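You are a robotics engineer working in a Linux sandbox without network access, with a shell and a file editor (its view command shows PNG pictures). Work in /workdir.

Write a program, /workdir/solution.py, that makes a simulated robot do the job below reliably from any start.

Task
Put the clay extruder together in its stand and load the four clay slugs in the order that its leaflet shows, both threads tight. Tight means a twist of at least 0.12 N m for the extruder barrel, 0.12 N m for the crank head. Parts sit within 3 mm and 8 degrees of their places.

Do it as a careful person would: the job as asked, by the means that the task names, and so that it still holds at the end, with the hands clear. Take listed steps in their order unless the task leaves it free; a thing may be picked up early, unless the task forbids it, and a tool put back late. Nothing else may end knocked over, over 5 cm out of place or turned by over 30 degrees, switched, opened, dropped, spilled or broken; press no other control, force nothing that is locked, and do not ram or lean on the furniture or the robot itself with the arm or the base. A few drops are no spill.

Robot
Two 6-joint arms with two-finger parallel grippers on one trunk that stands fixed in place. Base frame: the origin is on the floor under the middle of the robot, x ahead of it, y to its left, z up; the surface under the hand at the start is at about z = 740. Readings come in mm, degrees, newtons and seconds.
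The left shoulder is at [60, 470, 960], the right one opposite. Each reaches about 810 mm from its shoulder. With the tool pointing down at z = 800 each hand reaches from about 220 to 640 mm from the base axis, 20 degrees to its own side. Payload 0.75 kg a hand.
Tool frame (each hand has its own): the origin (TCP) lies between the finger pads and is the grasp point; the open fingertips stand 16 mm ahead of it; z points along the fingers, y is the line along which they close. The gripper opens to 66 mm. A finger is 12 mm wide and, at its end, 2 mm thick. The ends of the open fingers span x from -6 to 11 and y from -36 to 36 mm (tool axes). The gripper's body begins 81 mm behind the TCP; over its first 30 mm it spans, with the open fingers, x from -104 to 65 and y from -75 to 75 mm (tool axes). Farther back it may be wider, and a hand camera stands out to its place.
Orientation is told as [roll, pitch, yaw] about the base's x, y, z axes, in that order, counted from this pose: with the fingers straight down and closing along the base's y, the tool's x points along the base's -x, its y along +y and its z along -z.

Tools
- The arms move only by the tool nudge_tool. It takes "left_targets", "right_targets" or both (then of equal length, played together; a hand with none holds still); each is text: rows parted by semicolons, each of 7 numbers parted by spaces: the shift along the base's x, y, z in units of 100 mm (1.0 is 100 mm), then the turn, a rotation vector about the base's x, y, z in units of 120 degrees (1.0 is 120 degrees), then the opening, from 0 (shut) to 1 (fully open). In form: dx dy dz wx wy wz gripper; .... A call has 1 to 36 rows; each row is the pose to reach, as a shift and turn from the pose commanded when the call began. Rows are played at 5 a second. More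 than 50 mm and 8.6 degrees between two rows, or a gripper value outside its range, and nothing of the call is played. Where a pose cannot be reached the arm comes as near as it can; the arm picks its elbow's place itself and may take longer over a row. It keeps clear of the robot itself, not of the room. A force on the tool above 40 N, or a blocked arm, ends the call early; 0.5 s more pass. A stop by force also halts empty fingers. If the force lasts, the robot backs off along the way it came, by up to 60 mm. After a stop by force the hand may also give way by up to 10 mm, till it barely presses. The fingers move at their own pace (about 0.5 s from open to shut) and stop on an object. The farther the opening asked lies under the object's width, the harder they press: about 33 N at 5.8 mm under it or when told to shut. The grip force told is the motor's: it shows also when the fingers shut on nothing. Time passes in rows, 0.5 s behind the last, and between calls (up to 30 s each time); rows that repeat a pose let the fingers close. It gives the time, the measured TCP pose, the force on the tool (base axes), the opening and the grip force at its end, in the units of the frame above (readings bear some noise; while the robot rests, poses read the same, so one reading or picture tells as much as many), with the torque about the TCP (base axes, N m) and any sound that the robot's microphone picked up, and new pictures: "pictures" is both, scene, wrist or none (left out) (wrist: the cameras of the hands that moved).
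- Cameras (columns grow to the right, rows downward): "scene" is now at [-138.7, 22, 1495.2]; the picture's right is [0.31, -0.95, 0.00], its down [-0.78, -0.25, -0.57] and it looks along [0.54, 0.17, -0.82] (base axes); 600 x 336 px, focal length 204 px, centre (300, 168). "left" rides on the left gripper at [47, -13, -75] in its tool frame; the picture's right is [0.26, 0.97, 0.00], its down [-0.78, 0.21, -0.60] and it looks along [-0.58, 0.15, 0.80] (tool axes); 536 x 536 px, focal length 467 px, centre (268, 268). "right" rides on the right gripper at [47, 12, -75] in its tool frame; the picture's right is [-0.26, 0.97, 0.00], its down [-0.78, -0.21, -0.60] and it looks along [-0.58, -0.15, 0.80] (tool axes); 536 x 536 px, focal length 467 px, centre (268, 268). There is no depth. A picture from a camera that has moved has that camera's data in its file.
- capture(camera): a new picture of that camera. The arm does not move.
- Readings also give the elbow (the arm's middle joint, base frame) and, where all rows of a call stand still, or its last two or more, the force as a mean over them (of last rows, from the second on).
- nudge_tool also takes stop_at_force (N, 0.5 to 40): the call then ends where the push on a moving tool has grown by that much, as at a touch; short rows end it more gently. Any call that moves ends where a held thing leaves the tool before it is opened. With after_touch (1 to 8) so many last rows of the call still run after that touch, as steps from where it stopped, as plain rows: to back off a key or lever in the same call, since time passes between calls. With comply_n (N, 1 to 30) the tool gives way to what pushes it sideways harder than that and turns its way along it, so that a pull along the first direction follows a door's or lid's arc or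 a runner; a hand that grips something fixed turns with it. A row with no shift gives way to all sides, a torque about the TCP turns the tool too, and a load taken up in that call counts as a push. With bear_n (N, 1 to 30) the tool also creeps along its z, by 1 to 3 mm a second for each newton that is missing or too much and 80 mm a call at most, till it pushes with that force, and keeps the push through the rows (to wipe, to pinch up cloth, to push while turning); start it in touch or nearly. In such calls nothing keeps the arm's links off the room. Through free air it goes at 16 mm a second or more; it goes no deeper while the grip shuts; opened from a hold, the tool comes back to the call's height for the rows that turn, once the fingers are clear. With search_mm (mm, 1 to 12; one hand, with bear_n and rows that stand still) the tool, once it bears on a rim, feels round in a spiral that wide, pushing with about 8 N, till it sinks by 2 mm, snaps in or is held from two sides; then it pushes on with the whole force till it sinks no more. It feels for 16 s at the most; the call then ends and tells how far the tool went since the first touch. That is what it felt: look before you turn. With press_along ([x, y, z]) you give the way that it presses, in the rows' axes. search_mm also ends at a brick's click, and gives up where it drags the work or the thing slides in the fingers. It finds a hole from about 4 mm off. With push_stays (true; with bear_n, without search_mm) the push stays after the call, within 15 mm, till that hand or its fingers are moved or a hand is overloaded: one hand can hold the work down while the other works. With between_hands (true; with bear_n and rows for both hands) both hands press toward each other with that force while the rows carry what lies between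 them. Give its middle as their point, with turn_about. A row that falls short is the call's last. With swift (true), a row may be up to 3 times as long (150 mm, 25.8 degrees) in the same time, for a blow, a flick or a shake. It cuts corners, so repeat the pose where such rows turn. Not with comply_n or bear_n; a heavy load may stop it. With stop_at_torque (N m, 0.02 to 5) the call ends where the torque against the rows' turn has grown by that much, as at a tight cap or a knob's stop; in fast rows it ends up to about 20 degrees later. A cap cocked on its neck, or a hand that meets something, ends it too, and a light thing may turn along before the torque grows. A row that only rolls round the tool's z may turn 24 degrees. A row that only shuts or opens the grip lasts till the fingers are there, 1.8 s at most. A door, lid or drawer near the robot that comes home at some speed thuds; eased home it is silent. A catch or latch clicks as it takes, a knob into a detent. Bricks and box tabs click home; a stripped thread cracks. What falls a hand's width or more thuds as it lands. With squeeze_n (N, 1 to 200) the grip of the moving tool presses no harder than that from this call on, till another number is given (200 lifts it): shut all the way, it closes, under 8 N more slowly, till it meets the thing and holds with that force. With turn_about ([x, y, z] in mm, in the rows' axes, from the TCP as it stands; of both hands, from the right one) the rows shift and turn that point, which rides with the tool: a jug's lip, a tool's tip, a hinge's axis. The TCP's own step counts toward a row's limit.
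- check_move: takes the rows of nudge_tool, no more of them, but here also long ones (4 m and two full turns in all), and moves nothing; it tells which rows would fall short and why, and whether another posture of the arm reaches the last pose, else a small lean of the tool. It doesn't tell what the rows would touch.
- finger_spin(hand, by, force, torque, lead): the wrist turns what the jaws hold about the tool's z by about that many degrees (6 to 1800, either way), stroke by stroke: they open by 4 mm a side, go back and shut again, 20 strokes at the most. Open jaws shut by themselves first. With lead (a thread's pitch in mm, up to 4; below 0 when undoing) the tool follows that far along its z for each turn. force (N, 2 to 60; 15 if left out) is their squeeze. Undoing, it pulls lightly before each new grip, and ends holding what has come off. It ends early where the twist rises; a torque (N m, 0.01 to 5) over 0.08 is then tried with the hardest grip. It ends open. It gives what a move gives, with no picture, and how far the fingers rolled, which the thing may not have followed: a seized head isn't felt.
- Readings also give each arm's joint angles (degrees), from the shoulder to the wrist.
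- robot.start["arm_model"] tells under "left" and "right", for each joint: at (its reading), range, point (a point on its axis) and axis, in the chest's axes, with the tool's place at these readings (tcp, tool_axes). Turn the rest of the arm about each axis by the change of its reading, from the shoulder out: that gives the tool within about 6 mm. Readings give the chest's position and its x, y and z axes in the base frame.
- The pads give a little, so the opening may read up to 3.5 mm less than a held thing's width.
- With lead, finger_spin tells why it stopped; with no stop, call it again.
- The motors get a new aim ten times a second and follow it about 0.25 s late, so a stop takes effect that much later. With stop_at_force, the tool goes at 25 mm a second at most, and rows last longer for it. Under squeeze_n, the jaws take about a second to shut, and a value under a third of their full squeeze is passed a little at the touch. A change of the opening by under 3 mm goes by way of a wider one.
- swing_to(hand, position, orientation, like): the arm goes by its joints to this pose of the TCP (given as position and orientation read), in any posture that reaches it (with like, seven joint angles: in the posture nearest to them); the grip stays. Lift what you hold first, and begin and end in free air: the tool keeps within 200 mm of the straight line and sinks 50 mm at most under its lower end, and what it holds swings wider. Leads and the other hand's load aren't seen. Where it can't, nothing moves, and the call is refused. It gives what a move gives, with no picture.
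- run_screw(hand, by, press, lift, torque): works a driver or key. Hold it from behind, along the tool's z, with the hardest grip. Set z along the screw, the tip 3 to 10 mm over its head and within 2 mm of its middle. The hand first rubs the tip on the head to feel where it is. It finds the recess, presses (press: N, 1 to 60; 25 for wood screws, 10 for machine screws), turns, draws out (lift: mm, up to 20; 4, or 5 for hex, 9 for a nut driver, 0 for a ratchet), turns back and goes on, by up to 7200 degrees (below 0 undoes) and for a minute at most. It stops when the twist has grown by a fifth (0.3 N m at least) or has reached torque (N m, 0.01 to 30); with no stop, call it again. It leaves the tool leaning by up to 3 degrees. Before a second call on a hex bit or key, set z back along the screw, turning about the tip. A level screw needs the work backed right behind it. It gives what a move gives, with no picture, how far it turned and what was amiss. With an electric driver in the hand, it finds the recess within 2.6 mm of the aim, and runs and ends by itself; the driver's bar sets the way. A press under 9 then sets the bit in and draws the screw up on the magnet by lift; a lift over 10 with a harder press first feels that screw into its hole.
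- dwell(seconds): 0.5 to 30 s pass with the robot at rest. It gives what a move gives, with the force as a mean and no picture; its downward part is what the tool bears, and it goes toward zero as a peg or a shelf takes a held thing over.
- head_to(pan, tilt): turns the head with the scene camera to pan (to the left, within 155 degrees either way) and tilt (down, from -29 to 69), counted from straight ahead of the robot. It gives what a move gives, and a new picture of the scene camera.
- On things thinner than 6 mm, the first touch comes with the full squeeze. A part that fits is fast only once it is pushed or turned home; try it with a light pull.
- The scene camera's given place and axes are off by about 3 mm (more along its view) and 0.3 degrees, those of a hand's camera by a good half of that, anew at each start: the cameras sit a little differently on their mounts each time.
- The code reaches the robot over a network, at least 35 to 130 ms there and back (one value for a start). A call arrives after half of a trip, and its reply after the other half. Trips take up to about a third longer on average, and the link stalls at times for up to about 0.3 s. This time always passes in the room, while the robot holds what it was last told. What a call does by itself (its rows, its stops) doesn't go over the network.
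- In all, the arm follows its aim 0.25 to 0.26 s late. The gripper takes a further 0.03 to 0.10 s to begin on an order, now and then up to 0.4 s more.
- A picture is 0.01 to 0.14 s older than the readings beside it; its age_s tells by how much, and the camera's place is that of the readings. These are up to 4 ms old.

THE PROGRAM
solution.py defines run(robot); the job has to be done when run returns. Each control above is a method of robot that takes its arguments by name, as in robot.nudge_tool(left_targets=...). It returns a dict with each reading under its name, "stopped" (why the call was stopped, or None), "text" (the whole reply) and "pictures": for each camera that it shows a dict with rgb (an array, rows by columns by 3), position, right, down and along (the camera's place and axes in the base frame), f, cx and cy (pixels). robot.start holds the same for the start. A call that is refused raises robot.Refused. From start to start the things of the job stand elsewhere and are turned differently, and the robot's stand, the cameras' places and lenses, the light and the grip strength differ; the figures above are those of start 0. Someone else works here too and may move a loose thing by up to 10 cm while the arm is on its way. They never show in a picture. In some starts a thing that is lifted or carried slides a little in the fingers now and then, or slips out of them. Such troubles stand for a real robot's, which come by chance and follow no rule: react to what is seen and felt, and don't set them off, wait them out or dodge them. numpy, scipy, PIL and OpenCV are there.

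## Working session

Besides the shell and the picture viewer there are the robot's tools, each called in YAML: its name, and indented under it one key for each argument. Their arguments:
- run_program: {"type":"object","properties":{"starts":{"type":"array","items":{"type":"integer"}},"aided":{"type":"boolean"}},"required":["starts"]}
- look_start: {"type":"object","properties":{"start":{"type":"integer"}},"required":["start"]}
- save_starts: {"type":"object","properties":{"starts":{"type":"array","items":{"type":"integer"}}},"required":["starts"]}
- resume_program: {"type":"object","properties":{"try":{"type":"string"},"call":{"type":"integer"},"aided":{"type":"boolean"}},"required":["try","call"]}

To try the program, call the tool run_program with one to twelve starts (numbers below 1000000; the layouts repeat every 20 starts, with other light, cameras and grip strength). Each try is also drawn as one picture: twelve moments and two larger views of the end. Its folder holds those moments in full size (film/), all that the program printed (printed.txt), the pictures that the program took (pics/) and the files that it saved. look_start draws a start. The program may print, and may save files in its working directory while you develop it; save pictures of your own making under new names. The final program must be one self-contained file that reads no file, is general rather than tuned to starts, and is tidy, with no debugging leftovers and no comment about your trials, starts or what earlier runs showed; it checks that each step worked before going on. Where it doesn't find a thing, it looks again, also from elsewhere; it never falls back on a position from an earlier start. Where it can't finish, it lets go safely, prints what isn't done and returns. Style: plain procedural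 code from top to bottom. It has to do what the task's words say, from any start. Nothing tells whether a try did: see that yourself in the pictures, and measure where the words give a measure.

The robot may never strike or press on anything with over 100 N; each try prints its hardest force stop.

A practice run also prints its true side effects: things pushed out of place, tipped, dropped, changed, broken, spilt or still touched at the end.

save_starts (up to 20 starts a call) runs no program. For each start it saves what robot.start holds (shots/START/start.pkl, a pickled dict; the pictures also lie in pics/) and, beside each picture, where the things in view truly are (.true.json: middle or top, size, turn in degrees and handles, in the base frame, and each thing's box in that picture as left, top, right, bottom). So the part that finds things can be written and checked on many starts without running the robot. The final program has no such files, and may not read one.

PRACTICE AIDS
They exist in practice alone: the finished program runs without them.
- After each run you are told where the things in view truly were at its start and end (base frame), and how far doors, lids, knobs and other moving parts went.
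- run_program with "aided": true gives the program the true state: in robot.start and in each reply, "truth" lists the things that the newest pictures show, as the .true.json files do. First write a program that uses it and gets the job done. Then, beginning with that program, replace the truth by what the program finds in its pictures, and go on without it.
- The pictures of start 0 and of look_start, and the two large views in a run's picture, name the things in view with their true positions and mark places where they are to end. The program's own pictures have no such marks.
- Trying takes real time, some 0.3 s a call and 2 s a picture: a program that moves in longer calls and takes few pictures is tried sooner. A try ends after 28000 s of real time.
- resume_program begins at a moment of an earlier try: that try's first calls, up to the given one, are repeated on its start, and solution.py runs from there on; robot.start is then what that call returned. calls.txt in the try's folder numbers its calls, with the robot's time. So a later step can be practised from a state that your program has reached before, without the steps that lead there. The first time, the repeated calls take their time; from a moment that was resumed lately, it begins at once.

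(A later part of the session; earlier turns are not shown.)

```bash
cd /workdir; cat dev/src/25_spot.py dev/src/30_arm.py dev/src/35_clear.py
```

```text
# ---------------------------------------------------------------- finding things by their colours

CELL = 2.0
GRID = np.stack(np.meshgrid(np.arange(120, 780, CELL), np.arange(-560, 560, CELL), indexing="ij"), -1)


def make_view(picture):
    """A picture with its camera's pose and lens, and a mask for what is covered in it."""
    left, _, right = np.linalg.svd(np.array([picture["right"], picture["down"], picture["along"]]).T)
    rgb = np.asarray(picture["rgb"], np.float32)
    return dict(R=left @ right, p=np.array(picture["position"], float), f=picture["f"],
                c=np.array([picture["cx"], picture["cy"]]) - 0.5, smooth=cv2.GaussianBlur(rgb, (0, 0), 0.6),
                covered=np.zeros(rgb.shape[:2], np.uint8))


def tints_of(colours, background):
    """Tints against a background colour. Darkness counts for less, since shade darkens everything."""
    red, green, blue = np.moveaxis(np.log((colours + 8) / (background + 8)), -1, 0)
    brightness = (red + green + blue) / 3
    return np.stack([red - green, blue - green, np.maximum(brightness, 0.35 * brightness)], -1).astype(np.float32)


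def likeness(tints, colour):
    """How much of a colour each tint holds, from 0 to 1; for None, how much it stands out at all."""
    if colour is None:
        return np.clip(np.linalg.norm(tints, axis=-1) / 0.2 - 0.3, 0, 1)
    wanted = np.array(TINTS[colour], np.float32)
    along = tints @ wanted / (wanted @ wanted)
    across = np.linalg.norm(tints - along[..., None] * wanted, axis=-1)
    return np.clip(along, 0, 1) * np.exp(-(across / (0.05 + 0.3 * np.linalg.norm(wanted))) ** 2)


def from_above(view, image, height):
    """An image of this view redrawn over the grid, as it would be if all lay at this height over the table."""
    pixels = project(view, np.dstack([GRID, np.full(GRID.shape[:2], TABLE + height)]))
    seen = visible(view, pixels.reshape(-1, 2)).reshape(GRID.shape[:2])
    return sample(image, pixels), seen


def table_tints(view, area):
    """The picture's tints against the table, whose colour is the usual one in this area of the grid."""
    colours, seen = from_above(view, view["smooth"], 0)
    colours = colours[seen & area] if (seen & area).any() else view["smooth"].reshape(-1, 3)
    return tints_of(view["smooth"], np.median(colours, axis=0))


def standing_out(view, image, height, radius):
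    """For each grid cell, by how much an image is higher in a disc there than in the ring round it."""
    values, seen = from_above(view, image, height)
    steps = np.arange(-int((radius + 12) / CELL), int((radius + 12) / CELL) + 1) * CELL
    distance = np.hypot(*np.meshgrid(steps, steps))
    disc, ring = distance <= 0.8 * radius, (distance > radius + 4) & (distance <= radius + 12)
    return cv2.filter2D((values * seen).astype(np.float32), -1, disc / disc.sum() - ring / ring.sum())


def peaks(scores, least, count):
    """The highest separate peaks of a score over the grid, as (score, place on the table)."""
    tops = np.argwhere((scores > least) & (scores == cv2.dilate(scores, np.ones((13, 13), np.uint8))))
    found = [(float(scores[row, column]), np.append(GRID[row, column], TABLE)) for row, column in tops]
    return sorted(found, key=lambda peak: -peak[0])[:count]


def work_area(stand, leaflet):
    """How likely a part is at each grid cell: 1 round the stand, less far out or beside the leaflet, 0 behind that."""
    behind, aside = np.moveaxis((GRID - leaflet[1][:2]) @ leaflet[0][:2, :2], -1, 0)
    open_table = np.where(behind < -6, 1, 0.5 * (behind < 90) * (np.abs(np.abs(aside) - 275) < 60))
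    local = np.abs((GRID - stand[1][:2]) @ stand[0][:2, :2])
    fading = np.clip(1 - np.maximum(local[..., 1] - 285, 0) / 150, 0.3, 1)
    return (fading * open_table * (local.max(2) < 420) * (local.max(2) > 25)).astype(np.float32)


def spot(job, view, marks):
    """Where the picture shows something with these marks, as (score, place): the best, then those near its middle."""
    tints = table_tints(view, job["area"] == 1)
    scores = [weight * standing_out(view, likeness(tints, colour), height, radius)
              for colour, height, radius, weight in marks]
    found, middle = peaks(sum(scores) * (scores[0] > 0.06) * job["area"], 0.12, 10), at_height(view, view["c"], TABLE)
    return found[:3] + [peak for peak in found[3:] if np.linalg.norm(peak[1] - middle) < 80][:1]


def spot_in_shade(job, view):
    """Where something in the base's shade is lighter than all else that lies so far from the base."""
    values, seen = from_above(view, np.log(view["smooth"].mean(2) + 8), 12)
    usual = np.ma.median(np.ma.array(values, mask=~seen), axis=1).filled(0)
    strip = (GRID[..., 0] > BASE_EDGE) & (GRID[..., 0] < SHADE_EDGE)
    return peaks(cv2.blur((values - usual[:, None]) * seen, (7, 7)) * strip * job["area"], 0.15, 2)


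def find_stand(view):
    """The stand's pose from afar, or None."""
    teal = from_above(view, likeness(table_tints(view, np.abs(GRID - [420, 0]).max(2) < 170), "teal"), 14)[0]
    scores = 2 * cv2.blur(teal, (70, 50)) - cv2.blur(teal, (100, 80))
    fits = [fit_shape(view, STAND, turn(UP * yaw), place, [15, 15, 2, 0.2, 0.2, 10], 4)
            for _, place in peaks(scores, 0.15, 2) for yaw in range(-45, 46, 15)]
    best = max(fits, key=lambda fit: fit["share"], default=None)
    if not best or best["share"] <= 0.45:
        return None
    return turn(UP * heading(best["R"][:, 0])), np.append(best["p"][:2], TABLE)


def find_leaflet(view, stand):
    """The pose of the leaflet behind the stand, or None. Its two dark green drawings tell it from others."""
    dark = [*itertools.product([0], (-113, -128, -175, -190), (24, 50, 77)), (0, 170, 215), (0, 130, 212)]
    paper = [*itertools.product([0], (-98, -20, 20, 80, 120, 180), (24, 50, 77)), (0, -130, 8), (0, -180, 8)]
    brightness = np.log(view["smooth"].mean(2) + 8)
    places = stand + np.array(list(itertools.product(range(80, 320, 5), range(-160, 160, 5), [0])))
    trials = []
    for R in (turn(UP * yaw) for yaw in range(-30, 31, 4)):
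        light, shade = (sample(brightness, project(view, places[:, None] + np.array(marks) @ (R @ PAGE).T))
                        for marks in (paper, dark))
        scores = light.mean(1) - light.std(1) - shade.mean(1) - shade.std(1) / 2
        trials.append((scores.max(), R, places[scores.argmax()]))
    trials.sort(key=lambda trial: -trial[0])
    fits = [fit_shape(view, LEAFLET, R, p, [10, 10, 3, 0.3, 0.3, 4]) for _, R, p in trials[:4]]
    best = max(fits, key=lambda fit: fit["share"])
    return (best["R"], best["p"]) if best["share"] > 0.7 else None


def read_order(view, leaflet):
    """The slugs' colours as the leaflet's steps 5 to 8 show them, or None if that isn't clear."""
    R, p = leaflet
    patch = np.array(list(itertools.product([0], range(-5, 6), range(-5, 6))))
    shown = []
    for icon in SLUG_ICONS:
        slug, paper = (seen_at(view, view["smooth"], p + (patch + icon + shift) @ (R @ PAGE).T)
                       for shift in ([0, 0, 0], [0, 5, -28]))
        red, blue, brightness = tints_of(slug, np.median(paper, axis=0)).mean(0)
        shown.append("pink" if red > 0.17 else "purple" if blue > 0.13 else "black" if brightness < -0.17 else "white")
    return shown if sorted(shown) == sorted(SLUG_COLOURS) else None


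def clutter(job, view):
    """Whatever stands about, as (corners, R, p): low things for small spots, high ones for larger dark patches."""
    tints = table_tints(view, job["area"] == 1)
    spots = standing_out(view, likeness(tints, None), 8, 12) * (job["area"] > 0)
    found = [(SMALL_THING, np.eye(3), place) for _, place in peaks(spots, 0.45, 40)]
    dark, seen = from_above(view, (tints[..., 2] < -0.22).astype(np.uint8), 0)
    dark = cv2.morphologyEx(dark * seen, cv2.MORPH_OPEN, np.ones((5, 5), np.uint8))
    for column, row, width, depth, _ in cv2.connectedComponentsWithStats(dark)[2][1:]:
        if 60 < CELL * min(depth, width) and CELL * max(depth, width) < 170:
            corner = np.append(GRID[row, column], TABLE)
            found.append((box(corner, corner + [CELL * depth, CELL * width, 65]), np.eye(3), np.zeros(3)))
    return found


# ---------------------------------------------------------------- the arms

JOINT_AXES = np.eye(3)[[2, 1, 1, 0, 1, 0]]
LINK_TO_TOOL = np.array([[0.0, 0.0, 1.0], [0.0, 1.0, 0.0], [-1.0, 0.0, 0.0]])
STIFFNESS = np.array([1.4, 1.4, 2.5, 0.5, 0.7, 0.25])  # of the joints, in N m a degree
FULL_OPENING = 66.0
HAND_BOX = box([-58, -75, -205], [65, 75, -50])


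def new_arm(start, side):
    """What is known of an arm: its build, its calibration, its last readings and orders, and its load."""
    model = start["arm_model"][side]
    shoulder, elbow, wrist, tool = (np.array(point) for point in
                                    (model["point"][1], model["point"][3], model["point"][5], model["tcp"]))
    lengths = np.linalg.norm([elbow - shoulder, wrist - elbow, tool - wrist], axis=1)
    arm = dict(side=side, shoulder=shoulder + start["chest position"], lengths=lengths, offsets=np.zeros(6),
               trim=np.zeros(6), asked=FULL_OPENING, width=0.0, camera=None, load=None, aim=None)
    take_readings(arm, start)
    return arm


def take_readings(arm, reply):
    side = arm["side"]
    R = Rotation.from_euler("xyz", reply[side + "_orientation"], degrees=True).as_matrix() @ DOWN
    arm.update(read=(R, np.array(reply[side + "_position"])), opening=reply[side + "_opening"], reply=reply)


def forward(arm, angles):
    """The tool's pose at these joint angles, and how it changes with each of them."""
    upper, fore, hand = arm["lengths"]
    R, p, axes, points = np.eye(3), arm["shoulder"], [], []
    for angle, axis, length in zip(angles, JOINT_AXES, (0, upper, fore, 0, hand, 0)):
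        axes.append(R @ axis)
        points.append(p)
        R = R @ turn(axis * angle)
        p = p + R[:, 0] * length
    return R @ LINK_TO_TOOL, p, np.vstack([np.radians(np.cross(axes, p - points)).T, np.transpose(axes)])


def inverse(arm, R, p):
    """The joint angles for a pose, elbow up: swing, shoulder, elbow, forearm roll, wrist, hand roll."""
    upper, fore, hand = arm["lengths"]
    wrist = p - hand * R[:, 2] - arm["shoulder"]
    reach = np.linalg.norm(wrist)
    cosines = [(a * a + reach ** 2 - b * b) / (2 * a * reach) for a, b in ((upper, fore), (fore, upper))]
    at_shoulder, at_wrist = np.degrees(np.arccos(np.clip(cosines, -1, 1)))
    slope = np.degrees(np.arcsin(wrist[2] / reach))
    rest = turn([0, slope - at_wrist, 0]) @ turn(-UP * heading(wrist)) @ R @ LINK_TO_TOOL.T
    return np.array([heading(wrist), -slope - at_shoulder, at_shoulder + at_wrist, heading([-rest[2, 0], rest[1, 0]]),
                     np.degrees(np.arccos(np.clip(rest[0, 0], -1, 1))), heading([rest[0, 2], rest[0, 1]])])


def error_at(arm, R, p):
    """How far the tool truly lies from this reading: a shift and a rotation vector."""
    error = forward(arm, inverse(arm, R, p))[2] @ arm["offsets"]
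    return error[:3], error[3:]


def tool_pose(arm):
    """The tool's true pose, as far as the calibration tells it."""
    R, p = arm["read"]
    shift, twist = error_at(arm, R, p)
    return turn(twist) @ R, p + shift


def joints_for(arm, R, p):
    """The joint readings at which the tool truly has this pose."""
    shift, twist = error_at(arm, R, p)
    return inverse(arm, turn(-twist) @ R, p - shift)


def trunk_room(arm, R, p):
    """How far the hand keeps in front of the robot's own base, or above it."""
    if p[0] > 400:
        return np.inf
    R, p, _ = forward(arm, joints_for(arm, R, p))
    return max((HAND_BOX @ R.T + p)[:, 0].min() - 152, p[2] - 890)


def slack(arm, R, p):
    """How far a pose keeps off the base and full stretch (mm), a straight wrist and the joints' limits (degrees)."""
    _, shoulder, elbow, forearm, wrist, hand = inverse(arm, R, p)
    spare = arm["lengths"][:2].sum() - np.linalg.norm(p - arm["lengths"][2] * R[:, 2] - arm["shoulder"])
    return min(-12 - shoulder, spare / 2 - 3, 150 - elbow, 85 - abs(forearm), wrist - 18, 120 - wrist, 168 - abs(hand),
               trunk_room(arm, R, p))


def command_for(arm, angles, senses=0.0, press=0.0):
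    """The pose to command for these joint readings, while the joints move in these senses (-1, 0 or 1).

    It makes up for sag, friction and the load's weight, and has the tool press down so hard (N).
    """
    R, p, jacobian = forward(arm, angles)
    lever = np.linalg.norm((p - 100 * R[:, 2] - arm["shoulder"])[:2]) / 1000
    sag = np.array([0, 3.26 * lever - 0.16, 0.33, 0, 0, 0])
    friction = np.array([0.16, 0.48 + 1.59 * lever, 0.5, 0.15, 0.27, 0.16])
    lift = (PARTS[arm["load"]["name"]]["weight"] if arm["load"] else 0.0) - press
    bending = lift * np.degrees(jacobian[2]) / 1000 / STIFFNESS
    return forward(arm, angles - sag + senses * friction + bending + arm["trim"])[:2]


def take_over(job, arm):
    """Have the arm hold the pose that it has, or one just above. After this its commanded pose is known exactly."""
    robot, side = job["robot"], arm["side"]
    arm["trim"] = np.zeros(6)
    for lift in (0, 15, 40):
        R, p = command_for(arm, inverse(arm, *lifted(arm, arm["read"], arm["read"][1][2] + lift)))
        orientation = Rotation.from_matrix(R @ DOWN).as_euler("xyz", degrees=True)
        try:
            take_readings(arm, robot.swing_to(hand=side, position=p.tolist(), orientation=orientation.tolist(),
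                                              like=list(arm["reply"][side + "_joint angles"])))
        except robot.Refused:
            continue
        arm["aim"] = R, p
        return
    raise Trouble(f"the {side} arm doesn't take its orders")


def play(job, arm, poses, opening=None, **options):
    """Command the tool through these poses, one a row. Gives why the robot stopped, or None."""
    arm["asked"] = arm["asked"] if opening is None else min(opening, FULL_OPENING)
    for first in range(0, len(poses), 36):
        R_aim, p_aim = arm["aim"]
        rows = [[*(p - p_aim) / 100, *turn_of(R @ R_aim.T) / 120, arm["asked"] / FULL_OPENING]
                for R, p in poses[first:first + 36]]
        targets = {arm["side"] + "_targets": "; ".join(" ".join(f"{value:.6f}" for value in row) for row in rows)}
        try:
            reply = job["robot"].nudge_tool(**targets, **options)
        except job["robot"].Refused as refusal:
            return str(refusal)
        take_readings(arm, reply)
        if reply["stopped"] or "out of reach" in reply["text"]:
            job["bumps"] += "force" in (reply["stopped"] or "")
            take_over(job, arm)
            return reply["stopped"] or "out of reach"
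        arm["aim"] = poses[first + len(rows) - 1]
    return None


def move(job, arm, poses, opening=None, **options):
    """Play poses where nothing should stop the arm."""
    stopped = play(job, arm, poses, opening, **options)
    if stopped:
        raise Trouble(f"the {arm['side']} arm was stopped: {stopped}")


def spaced(pose_at, step):
    """Poses along a way from 0 to 1, eased at both ends, at most `step` mm and 8 degrees apart."""
    count = 1
    while True:
        shares = np.linspace(0, 1, count + 1)
        poses = [pose_at(share) for share in 0.4 * shares + 0.6 * shares ** 2 * (3 - 2 * shares)]
        longest = max(max(np.linalg.norm(q - p) / step, np.linalg.norm(turn_of(S @ R.T)) / 8)
                      for (R, p), (S, q) in zip(poses, poses[1:]))
        if longest <= 1:
            return poses[1:]
        count = int(count * longest) + 1


def straight(start, end, step=30.0):
    """The poses of a straight way between two poses."""
    twist = turn_of(end[0] @ start[0].T)
    return spaced(lambda share: (turn(twist * share) @ start[0], start[1] + (end[1] - start[1]) * share), step)


def by_joints(arm, start, end, step=45.0):
    """The poses of a way on which all joints turn evenly."""
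    first, last = inverse(arm, *start), inverse(arm, *end)
    return spaced(lambda share: forward(arm, first + (last - first) * share)[:2], step)


def commands(arm, way, press=0.0):
    """The poses to command so that the tool truly goes through those of a way, and then rests without creeping."""
    last, senses, poses = inverse(arm, *arm["read"]), np.zeros(6), [arm["aim"]]
    for pose in way:
        angles = joints_for(arm, *pose)
        moving = np.abs(angles - last) > 0.06
        senses[moving], last[moving] = np.sign(angles - last)[moving], angles[moving]
        poses += straight(poses[-1], command_for(arm, angles, senses, press), 48.0)
    poses += poses[-1:] + straight(poses[-1], command_for(arm, angles, 0.0, press), 48.0)
    return poses[1:] + poses[-1:] * 2


def glide(job, arm, R, p, step=12.0, press=0.0):
    """Move the tool straight to a pose."""
    move(job, arm, commands(arm, straight(tool_pose(arm), (R, p), step), press))


def steer(job, arm, R, p, near=1.0, level=1.5):
    """Move the tool to a pose in free air, and correct it till it is within `near` sideways and `level` in height.

    Where the joints' friction makes it jump to and fro, more and more is allowed.
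    """
    miss = np.zeros(3)
    for attempt in range(14):
        R_now, p_now = tool_pose(arm)
        before, miss = miss, p - p_now
        off = max(np.linalg.norm(miss[:2]) / near, abs(miss[2]) / level, np.linalg.norm(turn_of(R @ R_now.T)) / near)
        if off < max(1, 0.4 + attempt / 7):
            return
        if attempt > 1 and max(np.linalg.norm(miss[:2]), -miss[2]) > 8 and np.linalg.norm(miss - before) < 2:
            raise Trouble(f"something is in the {arm['side']} hand's way")
        glide(job, arm, R, p)
        arm["trim"] = arm["trim"] + 0.4 * (joints_for(arm, R, p) - inverse(arm, *arm["read"]))


def press_down(job, arm, R, p, hardest):
    """Lower the tool to a pose, pressing up to so hard (N) where it meets something. Gives how far above it stays."""
    press, gap = 0.0, tool_pose(arm)[1][2] - p[2]
    while press <= hardest and gap > 0.8:
        glide(job, arm, R, p + UP * max(gap - 4, 0), 2.0, press)
        before, gap = gap, tool_pose(arm)[1][2] - p[2]
        if before - gap < 0.7:
            press += max(0.5, press)
    return gap


# ---------------------------------------------------------------- keeping clear

# A finger's cross-sections, as (z, x from, x to, y from, y to), with y counted from its pad.
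FINGER = np.array([(16, -2, 8, 0, 1.75), (-24, -15.9, 15.9, 3.7, 19.5), (-60, -28.4, 23, 7, 35.5)])
# The boxes that hold the rest of the hand: its rail, its camera, the mount behind and the wrist.
HAND_PARTS = [((-35, -75, -111), (35, 75, -81)), ((35, -28, -150), (65, 28, -68)),
              ((-104, -28, -140), (-50, 28, -83)), ((-40, -40, -200), (40, 40, -120))]
SAG = 10.0


def fingers(opening):
    """The shape of both fingers, in the tool's frame."""
    corners = np.array([(x, y + opening / 2, row[0]) for row in FINGER for x in row[1:3] for y in row[3:]])
    return make_shape([corners, corners * [1, -1, 1]])


def skin(low, high):
    """Points over the faces of a box, close enough together that no part fits between them."""
    points = np.array(list(itertools.product(*(np.linspace(a, b, int((b - a) / 20) + 2) for a, b in zip(low, high)))))
    return points[((points == low) | (points == high)).any(1)]


def hand_points(opening):
    """Points over the outside of the hand, in the tool's frame."""
    heights = np.arange(16, -70, -12)
    rows = np.transpose([np.interp(-heights, -FINGER[:, 0], column) for column in FINGER.T])
    edges = np.array([(x, y + opening / 2, row[0]) for row in rows for x in np.linspace(*row[1:3], 3) for y in row[3:]])
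    return np.vstack([edges, edges * [1, -1, 1]] + [skin(*corners) for corners in HAND_PARTS])


def load_points(load):
    """The corners of a held part, in the tool's frame."""
    return np.vstack(PARTS[load["name"]]["shape"]["solids"]) @ load["R"].T + load["p"]


def bulk(points, yaw):
    """The faces of an upright prism round these points, one of which looks this way."""
    normals = np.vstack([loop(1, 0, 12)[:-1] @ turn(UP * (yaw + 15)).T, UP, -UP])
    return np.c_[normals, -(points @ normals.T).max(0)]


def obstacles(job, apart_from=None):
    """The faces of all solids that stand about, but for things at these places, and where each solid's faces begin."""
    things = [(solid, *job["stand"]) for solid in assembly(job)["solids"]] + job["clutter"]
    things += [(np.vstack(PARTS[name]["shape"]["solids"]), *pose) for name, pose in job["places"].items()]
    solids = [bulk(points @ R.T + p, heading(R[:, 0])) for points, R, p in things
              if apart_from is None or np.linalg.norm((p - apart_from)[..., :2], axis=-1).min() > 26]
    solids += placed(LEAFLET, *job["leaflet"])["planes"] + placed(NEIGHBOURS, np.eye(3), job["leaflet"][1])["planes"]
    solids += BASE["planes"]
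    return np.vstack(solids), np.cumsum([0] + [len(planes) for planes in solids[:-1]])


def clearance(solids, points):
    """How far these points keep off the solids, at the least."""
    planes, firsts = solids
    return np.maximum.reduceat(points @ planes[:, :3].T + planes[:, 3], firsts, axis=1).min()


def comfort(arm, solids, points, R, p):
    """How well a pose suits: up to 10 with room to spare, under 0 if out of reach or in touch with something."""
    room = min(slack(arm, R, p), 10.0)
    if room < 0:
        return room
    over_table = (points[points[:, 2] < -25] @ R[2]).min() + p[2] - TABLE
    return min(room, 0.7 * over_table, 0.7 * clearance(solids, points @ R.T + p))


def outward(arm, place):
    """The heading from the arm's shoulder to a place."""
    return heading(place - arm["shoulder"])


def lifted(arm, pose, z=0.0):
    """The pose raised to at least this height, and leaned as far as the arm's reach asks for."""
    R, p = pose[0], np.append(pose[1][:2], max(pose[1][2], z))
    axis = turn(UP * outward(arm, p))[:, 1]
    for angle in range(70):
        leaned = turn(-angle * axis) @ R
        if inverse(arm, leaned, p)[2] > 16:
            break
    return leaned, p


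def travel(job, arm, R, p, opening=None):
    """Go to a pose, over whatever stands in the way."""
    start, goal = tool_pose(arm), (R, p)
    solids, points = obstacles(job), hand_points(FULL_OPENING)
    if arm["load"]:
        points = np.vstack([points, load_points(arm["load"])[::5]])
    ways = []
    for z in np.arange(min(start[1][2], goal[1][2]), TABLE + 330, 20):
        high_start, high_goal = lifted(arm, start, z), lifted(arm, goal, z)
        across = by_joints(arm, high_start, high_goal, 30.0 if arm["load"] else 40.0)
        sweep = [(points @ S.T + q - UP * SAG, trunk_room(arm, S, q))
                 for S, q in by_joints(arm, high_start, high_goal, 20.0)]
        room = min(min(clearance(solids, swept), swept[:, 2].min() - TABLE, 5 * off_base) for swept, off_base in sweep)
        ways.append((room, straight(start, high_start, 20.0) + across + straight(high_goal, goal, 20.0)))
        if room > 20:
            break
    arm["trim"] = np.zeros(6)
    move(job, arm, commands(arm, max(ways, key=lambda way: way[0])[1]), opening)


def park(job, arm):
    """Take the hand to its own side, out of the head camera's view and the other arm's way."""
    goal = pointing(0, 0), np.array([330, arm["shoulder"][1], TABLE + 260])
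    if np.linalg.norm(arm["read"][1] - goal[1]) < 60:
        return
    if job["stand"]:
        travel(job, arm, *goal)
    else:
        move(job, arm, commands(arm, by_joints(arm, arm["read"], goal, 40.0)))
```

```bash
cd /workdir; cat dev/src/40_see.py dev/src/50_find.py
```

```text
# ---------------------------------------------------------------- looking with the hand's camera

ORIGIN = np.eye(3), np.zeros(3)
LOWEST_LOOK = TABLE + 135


def tool_view(job, arm):
    """A new picture of the hand's camera, placed in the tool's frame, with the fingers marked as covered."""
    move(job, arm, [arm["aim"]], pictures="wrist")
    view = make_view(arm["reply"]["pictures"][arm["side"]])
    R, p = arm["read"]
    view["R"], view["p"] = arm["camera"] or (R.T @ view["R"], R.T @ (view["p"] - p))
    if not arm["camera"]:
        find_camera(arm, view)
    cover(view, fingers(max(arm["opening"], 17)), *ORIGIN)
    return view


def find_camera(arm, view):
    """Learn how the camera sits on its mount, from where it sees the open fingertips."""
    view["covered"][int(0.62 * len(view["covered"])):] = 1
    fit = fit_shape(view, fingers(arm["opening"]), *ORIGIN, [1.7] * 3 + [0.17] * 3, 20)
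    view["covered"][:] = 0
    if fit["share"] > 0.6:
        arm["camera"] = view["R"], view["p"] = fit["R"].T @ view["R"], fit["R"].T @ (view["p"] - fit["p"])


def best_fit(view, shape, starts, spread, search):
    """The best of the fits that begin at these poses."""
    fits = [fit_shape(view, shape, R, p, spread, search) for R, p in starts]
    return max(fits, key=lambda fit: fit["share"] * min(fit["count"], 40))


def measure_load(arm, view):
    """Measure how the part sits between the pads now. It may have slid along them, or swung about them."""
    load = arm["load"]
    part = PARTS[load["name"]]
    pivot = load["p"] + load["R"][:, 2] * part["grip"][0]
    down = -tool_pose(arm)[0][2] * [1, 0, 1]
    shape = raised(DIE_FROM_NEAR if load["name"] == "die" else part["shape"], -part["grip"][0])
    far = range(0, 25 if load["name"] in TALL_PARTS else 13, 3)
    for swings, slides, enough in (((0, -6, 6), (0, -3, 3), 0.65), ((0, -10, 10, -20, 20), far, 0.45)):
        starts = [(turn([0, swing, 0]) @ load["R"], pivot + slide * down) for swing in swings for slide in slides]
        fit = best_fit(view, shape, starts, [2.5, 0.4, 2.5, 0.7, 3, 0.7], 10)
        if fit["share"] > enough and holds(arm):
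            load.update(R=fit["R"], p=fit["p"] - fit["R"][:, 2] * part["grip"][0])
            cover(view, part["shape"], load["R"], load["p"], 4)
            return
    raise Trouble(f"{called(load['name'])} is not in the fingers as it should be")


def holds(arm):
    """Whether the fingers are shut on something as wide as what they were to grip."""
    return arm["asked"] == 0 and -4.5 < arm["opening"] - arm["width"] < 0.2 * arm["width"]


def look(job, arm):
    """A new picture of the hand's camera, placed in the base frame. A held part is measured anew in it."""
    view = tool_view(job, arm)
    if arm["load"]:
        measure_load(arm, view)
    arm["view"] = view
    R, p = tool_pose(arm)
    return dict(view, R=R @ view["R"], p=R @ view["p"] + p)


def look_at(job, arm, target, distance=270.0, swing=0.0, tilt=0.0):
    """Take a picture of a place from afar, with the hand turned as near to swing and tilt as suits, or give None."""
    solids, points = obstacles(job, target), hand_points(FULL_OPENING)
    camera = np.array([47, -12 * np.sign(arm["shoulder"][1]), -75])
    gaze = np.array([-0.49, 0.12 * np.sign(arm["shoulder"][1]), 0.86])
    choices = []
    for turned, tilted in itertools.product(range(-80, 81, 20), range(-16, 33, 8)):
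        R = pointing(outward(arm, target) + turned, tilted)
        p = target - R @ (camera + distance * gaze)
        p[2] = max(p[2], LOWEST_LOOK)
        line = np.linspace(target, p + R @ camera, 30)[2:]
        hidden = clearance(solids, line + UP * 6) < 6
        choices.append((min(comfort(arm, solids, points, R, p - UP * SAG), 8) - 6 * hidden
                        - abs(turned - swing) / 40 - abs(tilted - tilt) / 12, R, p))
    score, R, p = max(choices, key=lambda choice: choice[0])
    if score < -6:
        return None
    travel(job, arm, R, p, FULL_OPENING)
    return look(job, arm)


def look_down(job, arm, target):
    """Take a picture from straight above a place."""
    solids, points = obstacles(job), hand_points(FULL_OPENING)
    choices = []
    for turned, tilted in itertools.product(range(-160, 161, 20), (-16, -24, -32)):
        R = pointing(outward(arm, target) + turned, tilted)
        p = target + UP * 140 - R @ arm["camera"][1]
        choices.append((comfort(arm, solids, points, R, p - UP * SAG) - abs(turned) / 100, R, p))
    _, R, p = max(choices, key=lambda choice: choice[0])
    travel(job, arm, R, p, FULL_OPENING)
    return look(job, arm)


def calibrate(job):
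    """Learn how far each joint lies from its reading, and where the stand is, from several views of the stand."""
    state = np.zeros(18)
    cov = np.diag(np.square([1.5, 1.5, 1.5, 3, 3, 3] * 2 + [15, 15, 0.7, 0.1, 0.1, 6]))
    R_given, p_given = job["stand"]
    shape = raised(STAND, -30)
    for first, arm in zip((0, 6), job["arms"]):
        good = 0
        for distance, swing, tilt in ((310, 0, 0), (230, 60, 0), (230, -60, 0), (260, 0, 24), (220, 0, -8),
                                      (300, 40, 8), (300, -40, 8)):
            R, p = job["stand"][0], job["stand"][1] + UP * 30
            view = look_at(job, arm, p, distance, swing, tilt)
            if not view:
                continue
            jacobian = forward(arm, inverse(arm, *arm["read"]))[2]
            model = np.c_[np.zeros((6, 12)), np.eye(6)]
            model[:, first:first + 6] = -jacobian
            model[:3, first:first + 6] -= np.radians(np.cross(jacobian[3:].T, p - arm["read"][1])).T
            doubt = model @ cov @ model.T + np.diag(np.square([1, 1, 1, 0.3, 0.3, 0.3]))
            errors = np.random.default_rng(0).multivariate_normal(np.zeros(6), doubt, 10 if good else 40)
            fit = best_fit(view, shape, [(turn(error[3:]) @ R, p + error[:3]) for error in errors],
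                           2 * np.sqrt(np.diag(doubt)) + 1, 20 if good else 45)
            if fit["share"] < 0.5 or not arm["camera"]:
                continue
            gain = cov @ model.T @ np.linalg.inv(doubt + 2 * fit["cov"])
            state += gain @ np.r_[fit["p"] - p, turn_of(fit["R"] @ R.T)]
            cov -= gain @ model @ cov
            job["arms"][0]["offsets"], job["arms"][1]["offsets"] = state[:6].copy(), state[6:12].copy()
            job["stand"] = turn(state[15:]) @ R_given, p_given + state[12:15]
            good += 1
            if good == 5:
                break
        park(job, arm)
        if good < 3:
            raise Trouble(f"the {arm['side']} hand's camera doesn't make out the stand")


# ---------------------------------------------------------------- finding the parts

PLATE_TOP, POST_TOP, DIE_REST = 14.0, 51.0, 15.0


def scene_view(job, pan=0.0, tilt=56.0):
    """A picture of the head's camera, with both arms out of its way."""
    for arm in job["arms"]:
        park(job, arm)
    return make_view(job["robot"].head_to(pan=pan, tilt=tilt)["pictures"]["scene"])


def survey(job):
    """Find the stand and the leaflet, and read the slugs' order."""
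    for pan, tilt in ((0, 56), (0, 45), (15, 50), (-15, 50), (8, 38), (-8, 62)):
        view = scene_view(job, pan, tilt)
        stand = find_stand(view)
        leaflet = stand and find_leaflet(view, stand[1])
        order = leaflet and read_order(view, leaflet)
        if order:
            job.update(stand=stand, leaflet=leaflet, order=order, area=work_area(stand, leaflet))
            job["clutter"] = clutter(job, view)
            return
    raise Trouble("the stand and its leaflet were not made out")


def fit_part(view, name, R, p, doubt, search, any_turn=False):
    """Fit an upright part near this pose. Its place is least sure along the line of sight."""
    part = PARTS[name]
    turns = range(0, part["period"], 15) if any_turn and part["period"] else [0]
    away = turn(UP * heading(p - view["p"]))[:, 0]
    shifts = (0, -1, 1, -2, 2) if len(turns) == 1 else (0, -1, 1)
    starts = [(turn(UP * angle) @ R, p + shift * doubt * away) for angle in turns for shift in shifts]
    return best_fit(view, part["shape"], starts, [doubt, doubt, 2.5, 0.5, 0.5, 8 if part["period"] else 0], search)


def merit(fit):
    """How far a fit is to be believed. Parts seldom lean, and a leaning fit may be the true pose's mirror image."""
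    return (fit["share"] - min(abs(wrapped(lean(fit["R"]), 90)), 20) / 150) * min(fit["count"], 45)


def is_sure(fit):
    """Whether so much of a part's edges was met that it is not mistaken for another thing."""
    return fit["share"] > (0.75 if fit["count"] < 120 else 0.62)


def fit_fallen(view, name, turns, middle, doubt, search):
    """Fit a part that may lie any way and on anything, with its body near this point and turned about as one of these.

    So free a fit meets more edges by chance, which is taken off its share.
    """
    height = PARTS[name]["body"]
    shape = raised(PARTS[name]["shape"], -height)
    fit = max((fit_shape(view, shape, R, middle, [doubt, doubt, 3, 10, 10, 10], search) for R in turns), key=merit)
    return dict(fit, p=fit["p"] - fit["R"][:, 2] * height, share=fit["share"] - 0.08)


def ways_to_lie(name):
    """Orientations near all those in which a fallen part may come to rest."""
    if name in TALL_PARTS:
        rests = [(100, 0), (73, 90)] if name == "crank" else [(90, 0)]
        ways = [(yaw, *rest) for yaw in range(0, 360, 12) for rest in rests]
    elif name == "nozzle":
        ways = itertools.product(range(0, 360, 30), range(0, 181, 30), (0, 30))
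    else:
        ways = itertools.product(range(0, 360, 30), (0, 25) if name == "die" else (0, 30, 60, 90), [0])
    return [turn(UP * yaw) @ turn([0, tip, 0]) @ turn(UP * roll) for yaw, tip, roll in ways if tip % 180 or yaw == 0]


def middle_of(name, R, p):
    """The middle of a part's body."""
    return p + R[:, 2] * PARTS[name]["body"]


def without_others(job, view, name):
    """The view with the robot's base, the extruder and the tall parts other than this one marked as covered.

    A fallen part may lie on the stand's plate or post, so these stay free then.
    """
    pixels = np.moveaxis(np.indices(view["covered"].shape)[::-1], 0, -1)
    view = dict(view, covered=view["covered"] | (at_height(view, pixels, BASE_TOP)[..., 0] < BASE_EDGE))
    plate, socket, post, *parts = assembly(job)["solids"]
    cover(view, dict(solids=[socket] + parts + [plate, post] * (name not in job["fallen"])), *job["stand"], 0)
    for other, pose in job["places"].items():
        if other != name and other in TALL_PARTS:
            cover(view, PARTS[other]["shape"], *pose, 1)
    return view


def levels_under(job, point):
    """The heights over the table of the surfaces on which something may rest whose middle is over this point."""
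    local = ((point - job["stand"][1]) @ job["stand"][0])[:2]
    off_plate, off_post = (np.abs(local) - [54.6, 75]).max(), (np.abs(local - [34.3, 0]) - [12.3, 14]).max()
    levels = (0, off_plate > -3), (PLATE_TOP, off_plate < 5), (POST_TOP, off_post < 5)
    return [level for level, is_under in levels if is_under]


def lying_height(name):
    """About how high a fallen part's body lies over what it rests on."""
    return min(PARTS[name]["width"] / 2, 0.6 * PARTS[name]["height"])


def spotted(job, view, name):
    """The places at which a picture shows something like this part, upright."""
    view = without_others(job, view, name)
    spots = spot(job, view, PARTS[name]["marks"]) + (spot_in_shade(job, view) if name == "white" else [])
    return [place for _, place in spots]


def spotted_fallen(job, view, name):
    """The points at which a picture shows something like this part's body, if the part may have fallen."""
    if name not in job["fallen"]:
        return []
    view, height, radius = without_others(job, view, name), lying_height(name), PARTS[name]["width"] / 2 + 2
    spots = [found for colour in PARTS[name]["looks"] for found in spot(job, view, [(colour, height, radius, 1.0)])]
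    points = [(level, at_height(view, project(view, place + UP * height), TABLE + level + height))
              for _, place in sorted(spots, key=lambda found: -found[0]) for level in (0, PLATE_TOP, POST_TOP)]
    return [point for level, point in points if level in levels_under(job, point)]


def looks_right(job, view, name, fit):
    """Whether the small thing that was fitted has this part's colour. White looks grey in the shade."""
    middle = middle_of(name, fit["R"], fit["p"])
    inside = middle + np.vstack([loop(14 if name == "nozzle" else 4, z, 12) for z in (-4, 0, 4)])
    tint = np.median(seen_at(view, table_tints(view, job["area"] == 1), inside), axis=0)
    colour = min(SLUG_COLOURS + ("brass", "blue"), key=lambda colour: np.linalg.norm(tint - TINTS[colour]))
    grey = colour == "black" and tint[2] > -0.28 and middle[0] < SHADE_EDGE and "white" not in job["put_in"]
    return ("white" if grey else colour) in PARTS[name]["looks"]


def blotchiness(view, name, fit):
    """How uneven the top of a slug or the die looks. These are plain, unlike print that shows the same edges."""
    radii = (5, 6.5, 8, 9.5) if name == "die" else (1.5, 3, 4.5, 6)
    top = fit["p"] + np.vstack([loop(radius, PARTS[name]["height"], 12) for radius in radii]) @ fit["R"].T
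    brightness = seen_at(view, view["smooth"], top).mean(1)
    return brightness.std() / (brightness.mean() + 25)


def recognise(job, view, name):
    """The best fit of a part to a picture of a hand's camera, or None."""
    alone, middles = without_others(job, view, name), spotted_fallen(job, view, name)
    places = [place + UP * DIE_REST * (name == "die") for place in spotted(job, view, name)]
    if name not in TALL_PARTS:
        places = [place for place in places if 0 in levels_under(job, place)]
        places += [middle - UP * lying_height(name) for middle in middles]
    fits = [fit_part(alone, name, np.eye(3), place, 9, 16, any_turn=True) for place in places]
    if name in SLUG_COLOURS:
        fits = [dict(fit, share=fit["share"] - 3 * blotchiness(view, name, fit) * (fit["p"][0] > SHADE_EDGE))
                for fit in fits]
    fits += [fit_fallen(alone, name, ways_to_lie(name), middle, 6, 12) for middle in middles]
    if name == "die" and name in job["fallen"]:
        fits = [fit for fit in fits if blotchiness(view, name, fit) < 0.1]
    fits = [fit for fit in fits if fit["share"] > 0.55 and fit["count"] > (30 if middles and fit["share"] < 0.8 else 20)
            and (name not in SLUG_COLOURS or looks_right(job, view, name, fit))]
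    return max(fits, key=merit, default=None)


def nearer_arm(job, place):
    return min(job["arms"], key=lambda arm: np.linalg.norm((place - arm["shoulder"])[:2]))


def take_turn(job, arm):
    """Have the other arm make room for this one."""
    park(job, job["arms"][arm is job["arms"][0]])
    job["working"] = arm
    return arm


def sight(job, name, place):
    """Look for a part round a place with the nearer hand's camera, and from other sides where it is only glimpsed.

    Gives its pose from a clear and well centred picture, or None.
    """
    for swing in (0, 0, 50, -50):
        arm = take_turn(job, nearer_arm(job, place))
        facing_base = 70 * np.sign(outward(arm, place)) * (place[0] < SHADE_EDGE)
        target = np.append(place[:2], TABLE + levels_under(job, place)[-1] + PARTS[name]["height"] / 2)
        view = look_at(job, arm, target, 270 - abs(swing), swing + facing_base)
        fit = view and recognise(job, view, name)
        if not fit:
            break
        before, place = place, middle_of(name, fit["R"], fit["p"])
        if is_sure(fit) and np.linalg.norm((place - before)[:2]) < 45:
            return fit["R"], fit["p"]
    return None


def at_stand(job, place, within=25.0):
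    """Whether a place lies over or under the stand's mouth."""
    return np.linalg.norm((place - job["stand"][1])[:2]) < within


def perched(job, arm, name):
    """The pose of a fallen part that lies on top of the mouth instead of in it, or None.

    From the side, a small part that leans looks like its mirror image. A picture from above tells the two apart.
    """
    entry = mouth_place(job) + UP * 5
    view = look_at(job, arm, entry, 200)
    if not view:
        return None
    shifts = [np.zeros(3), *loop(11, 0, 3)[:3]] + [*loop(18, 4, 6)[:6]] * (name in ("nozzle", "die"))
    fits = [fit_fallen(view, name, [R], entry + shift, 4, 20) for shift in shifts for R in ways_to_lie(name)]
    fits = [fit for fit in fits if fit["share"] > 0.68 and looks_right(job, view, name, fit)]
    if fits and name not in TALL_PARTS:
        view = look_down(job, arm, entry)
        fits = [fit_fallen(view, name, [fit["R"]], middle_of(name, fit["R"], fit["p"]), 3, 10) for fit in fits]
    fit = max((fit for fit in fits if fit["share"] > 0.6), key=merit, default=None)
    return fit and (fit["R"], fit["p"])


def locate(job, view, name):
    """Find a part: where the head spots it, where it was last seen, then all over the table, from the base on."""
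    likely = spotted_fallen(job, view, name) + spotted(job, view, name)
    last_seen = [job["places"].pop(name)[1]] if name in job["places"] else []
    everywhere = [np.array([x, job["stand"][1][1] + y, TABLE]) for x in np.linspace(205, job["stand"][1][0] + 110, 3)
                  for y in (0, 150, -150, 300, -300)]
    for place in likely[:1] + last_seen + likely[1:] + [job["stand"][1]] + everywhere:
        on_mouth = name in job["fallen"] and at_stand(job, place, 50)
        try:
            pose = on_mouth and perched(job, take_turn(job, nearer_arm(job, place)), name) or sight(job, name, place)
        except Trouble as trouble:
            print(f"One place could not be searched: {trouble}")
            continue
        if pose:
            job["places"][name] = pose
            return
    job["fallen"].add(name)
    raise Trouble(f"{called(name)} was not found")


def look_for(job, name):
    """Find a part, and the tall ones too if they are no longer where they were: they stand in the hands' way."""
    view = scene_view(job)
    job["clutter"] = clutter(job, view)
    for other in TALL_PARTS:
        known = job["places"].get(other)
        stayed = known and any(np.linalg.norm((place - known[1])[:2]) < 25 for place in spotted(job, view, other))
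        if other != name and other not in job["put_in"] and not stayed:
            locate(job, view, other)
    locate(job, view, name)
```

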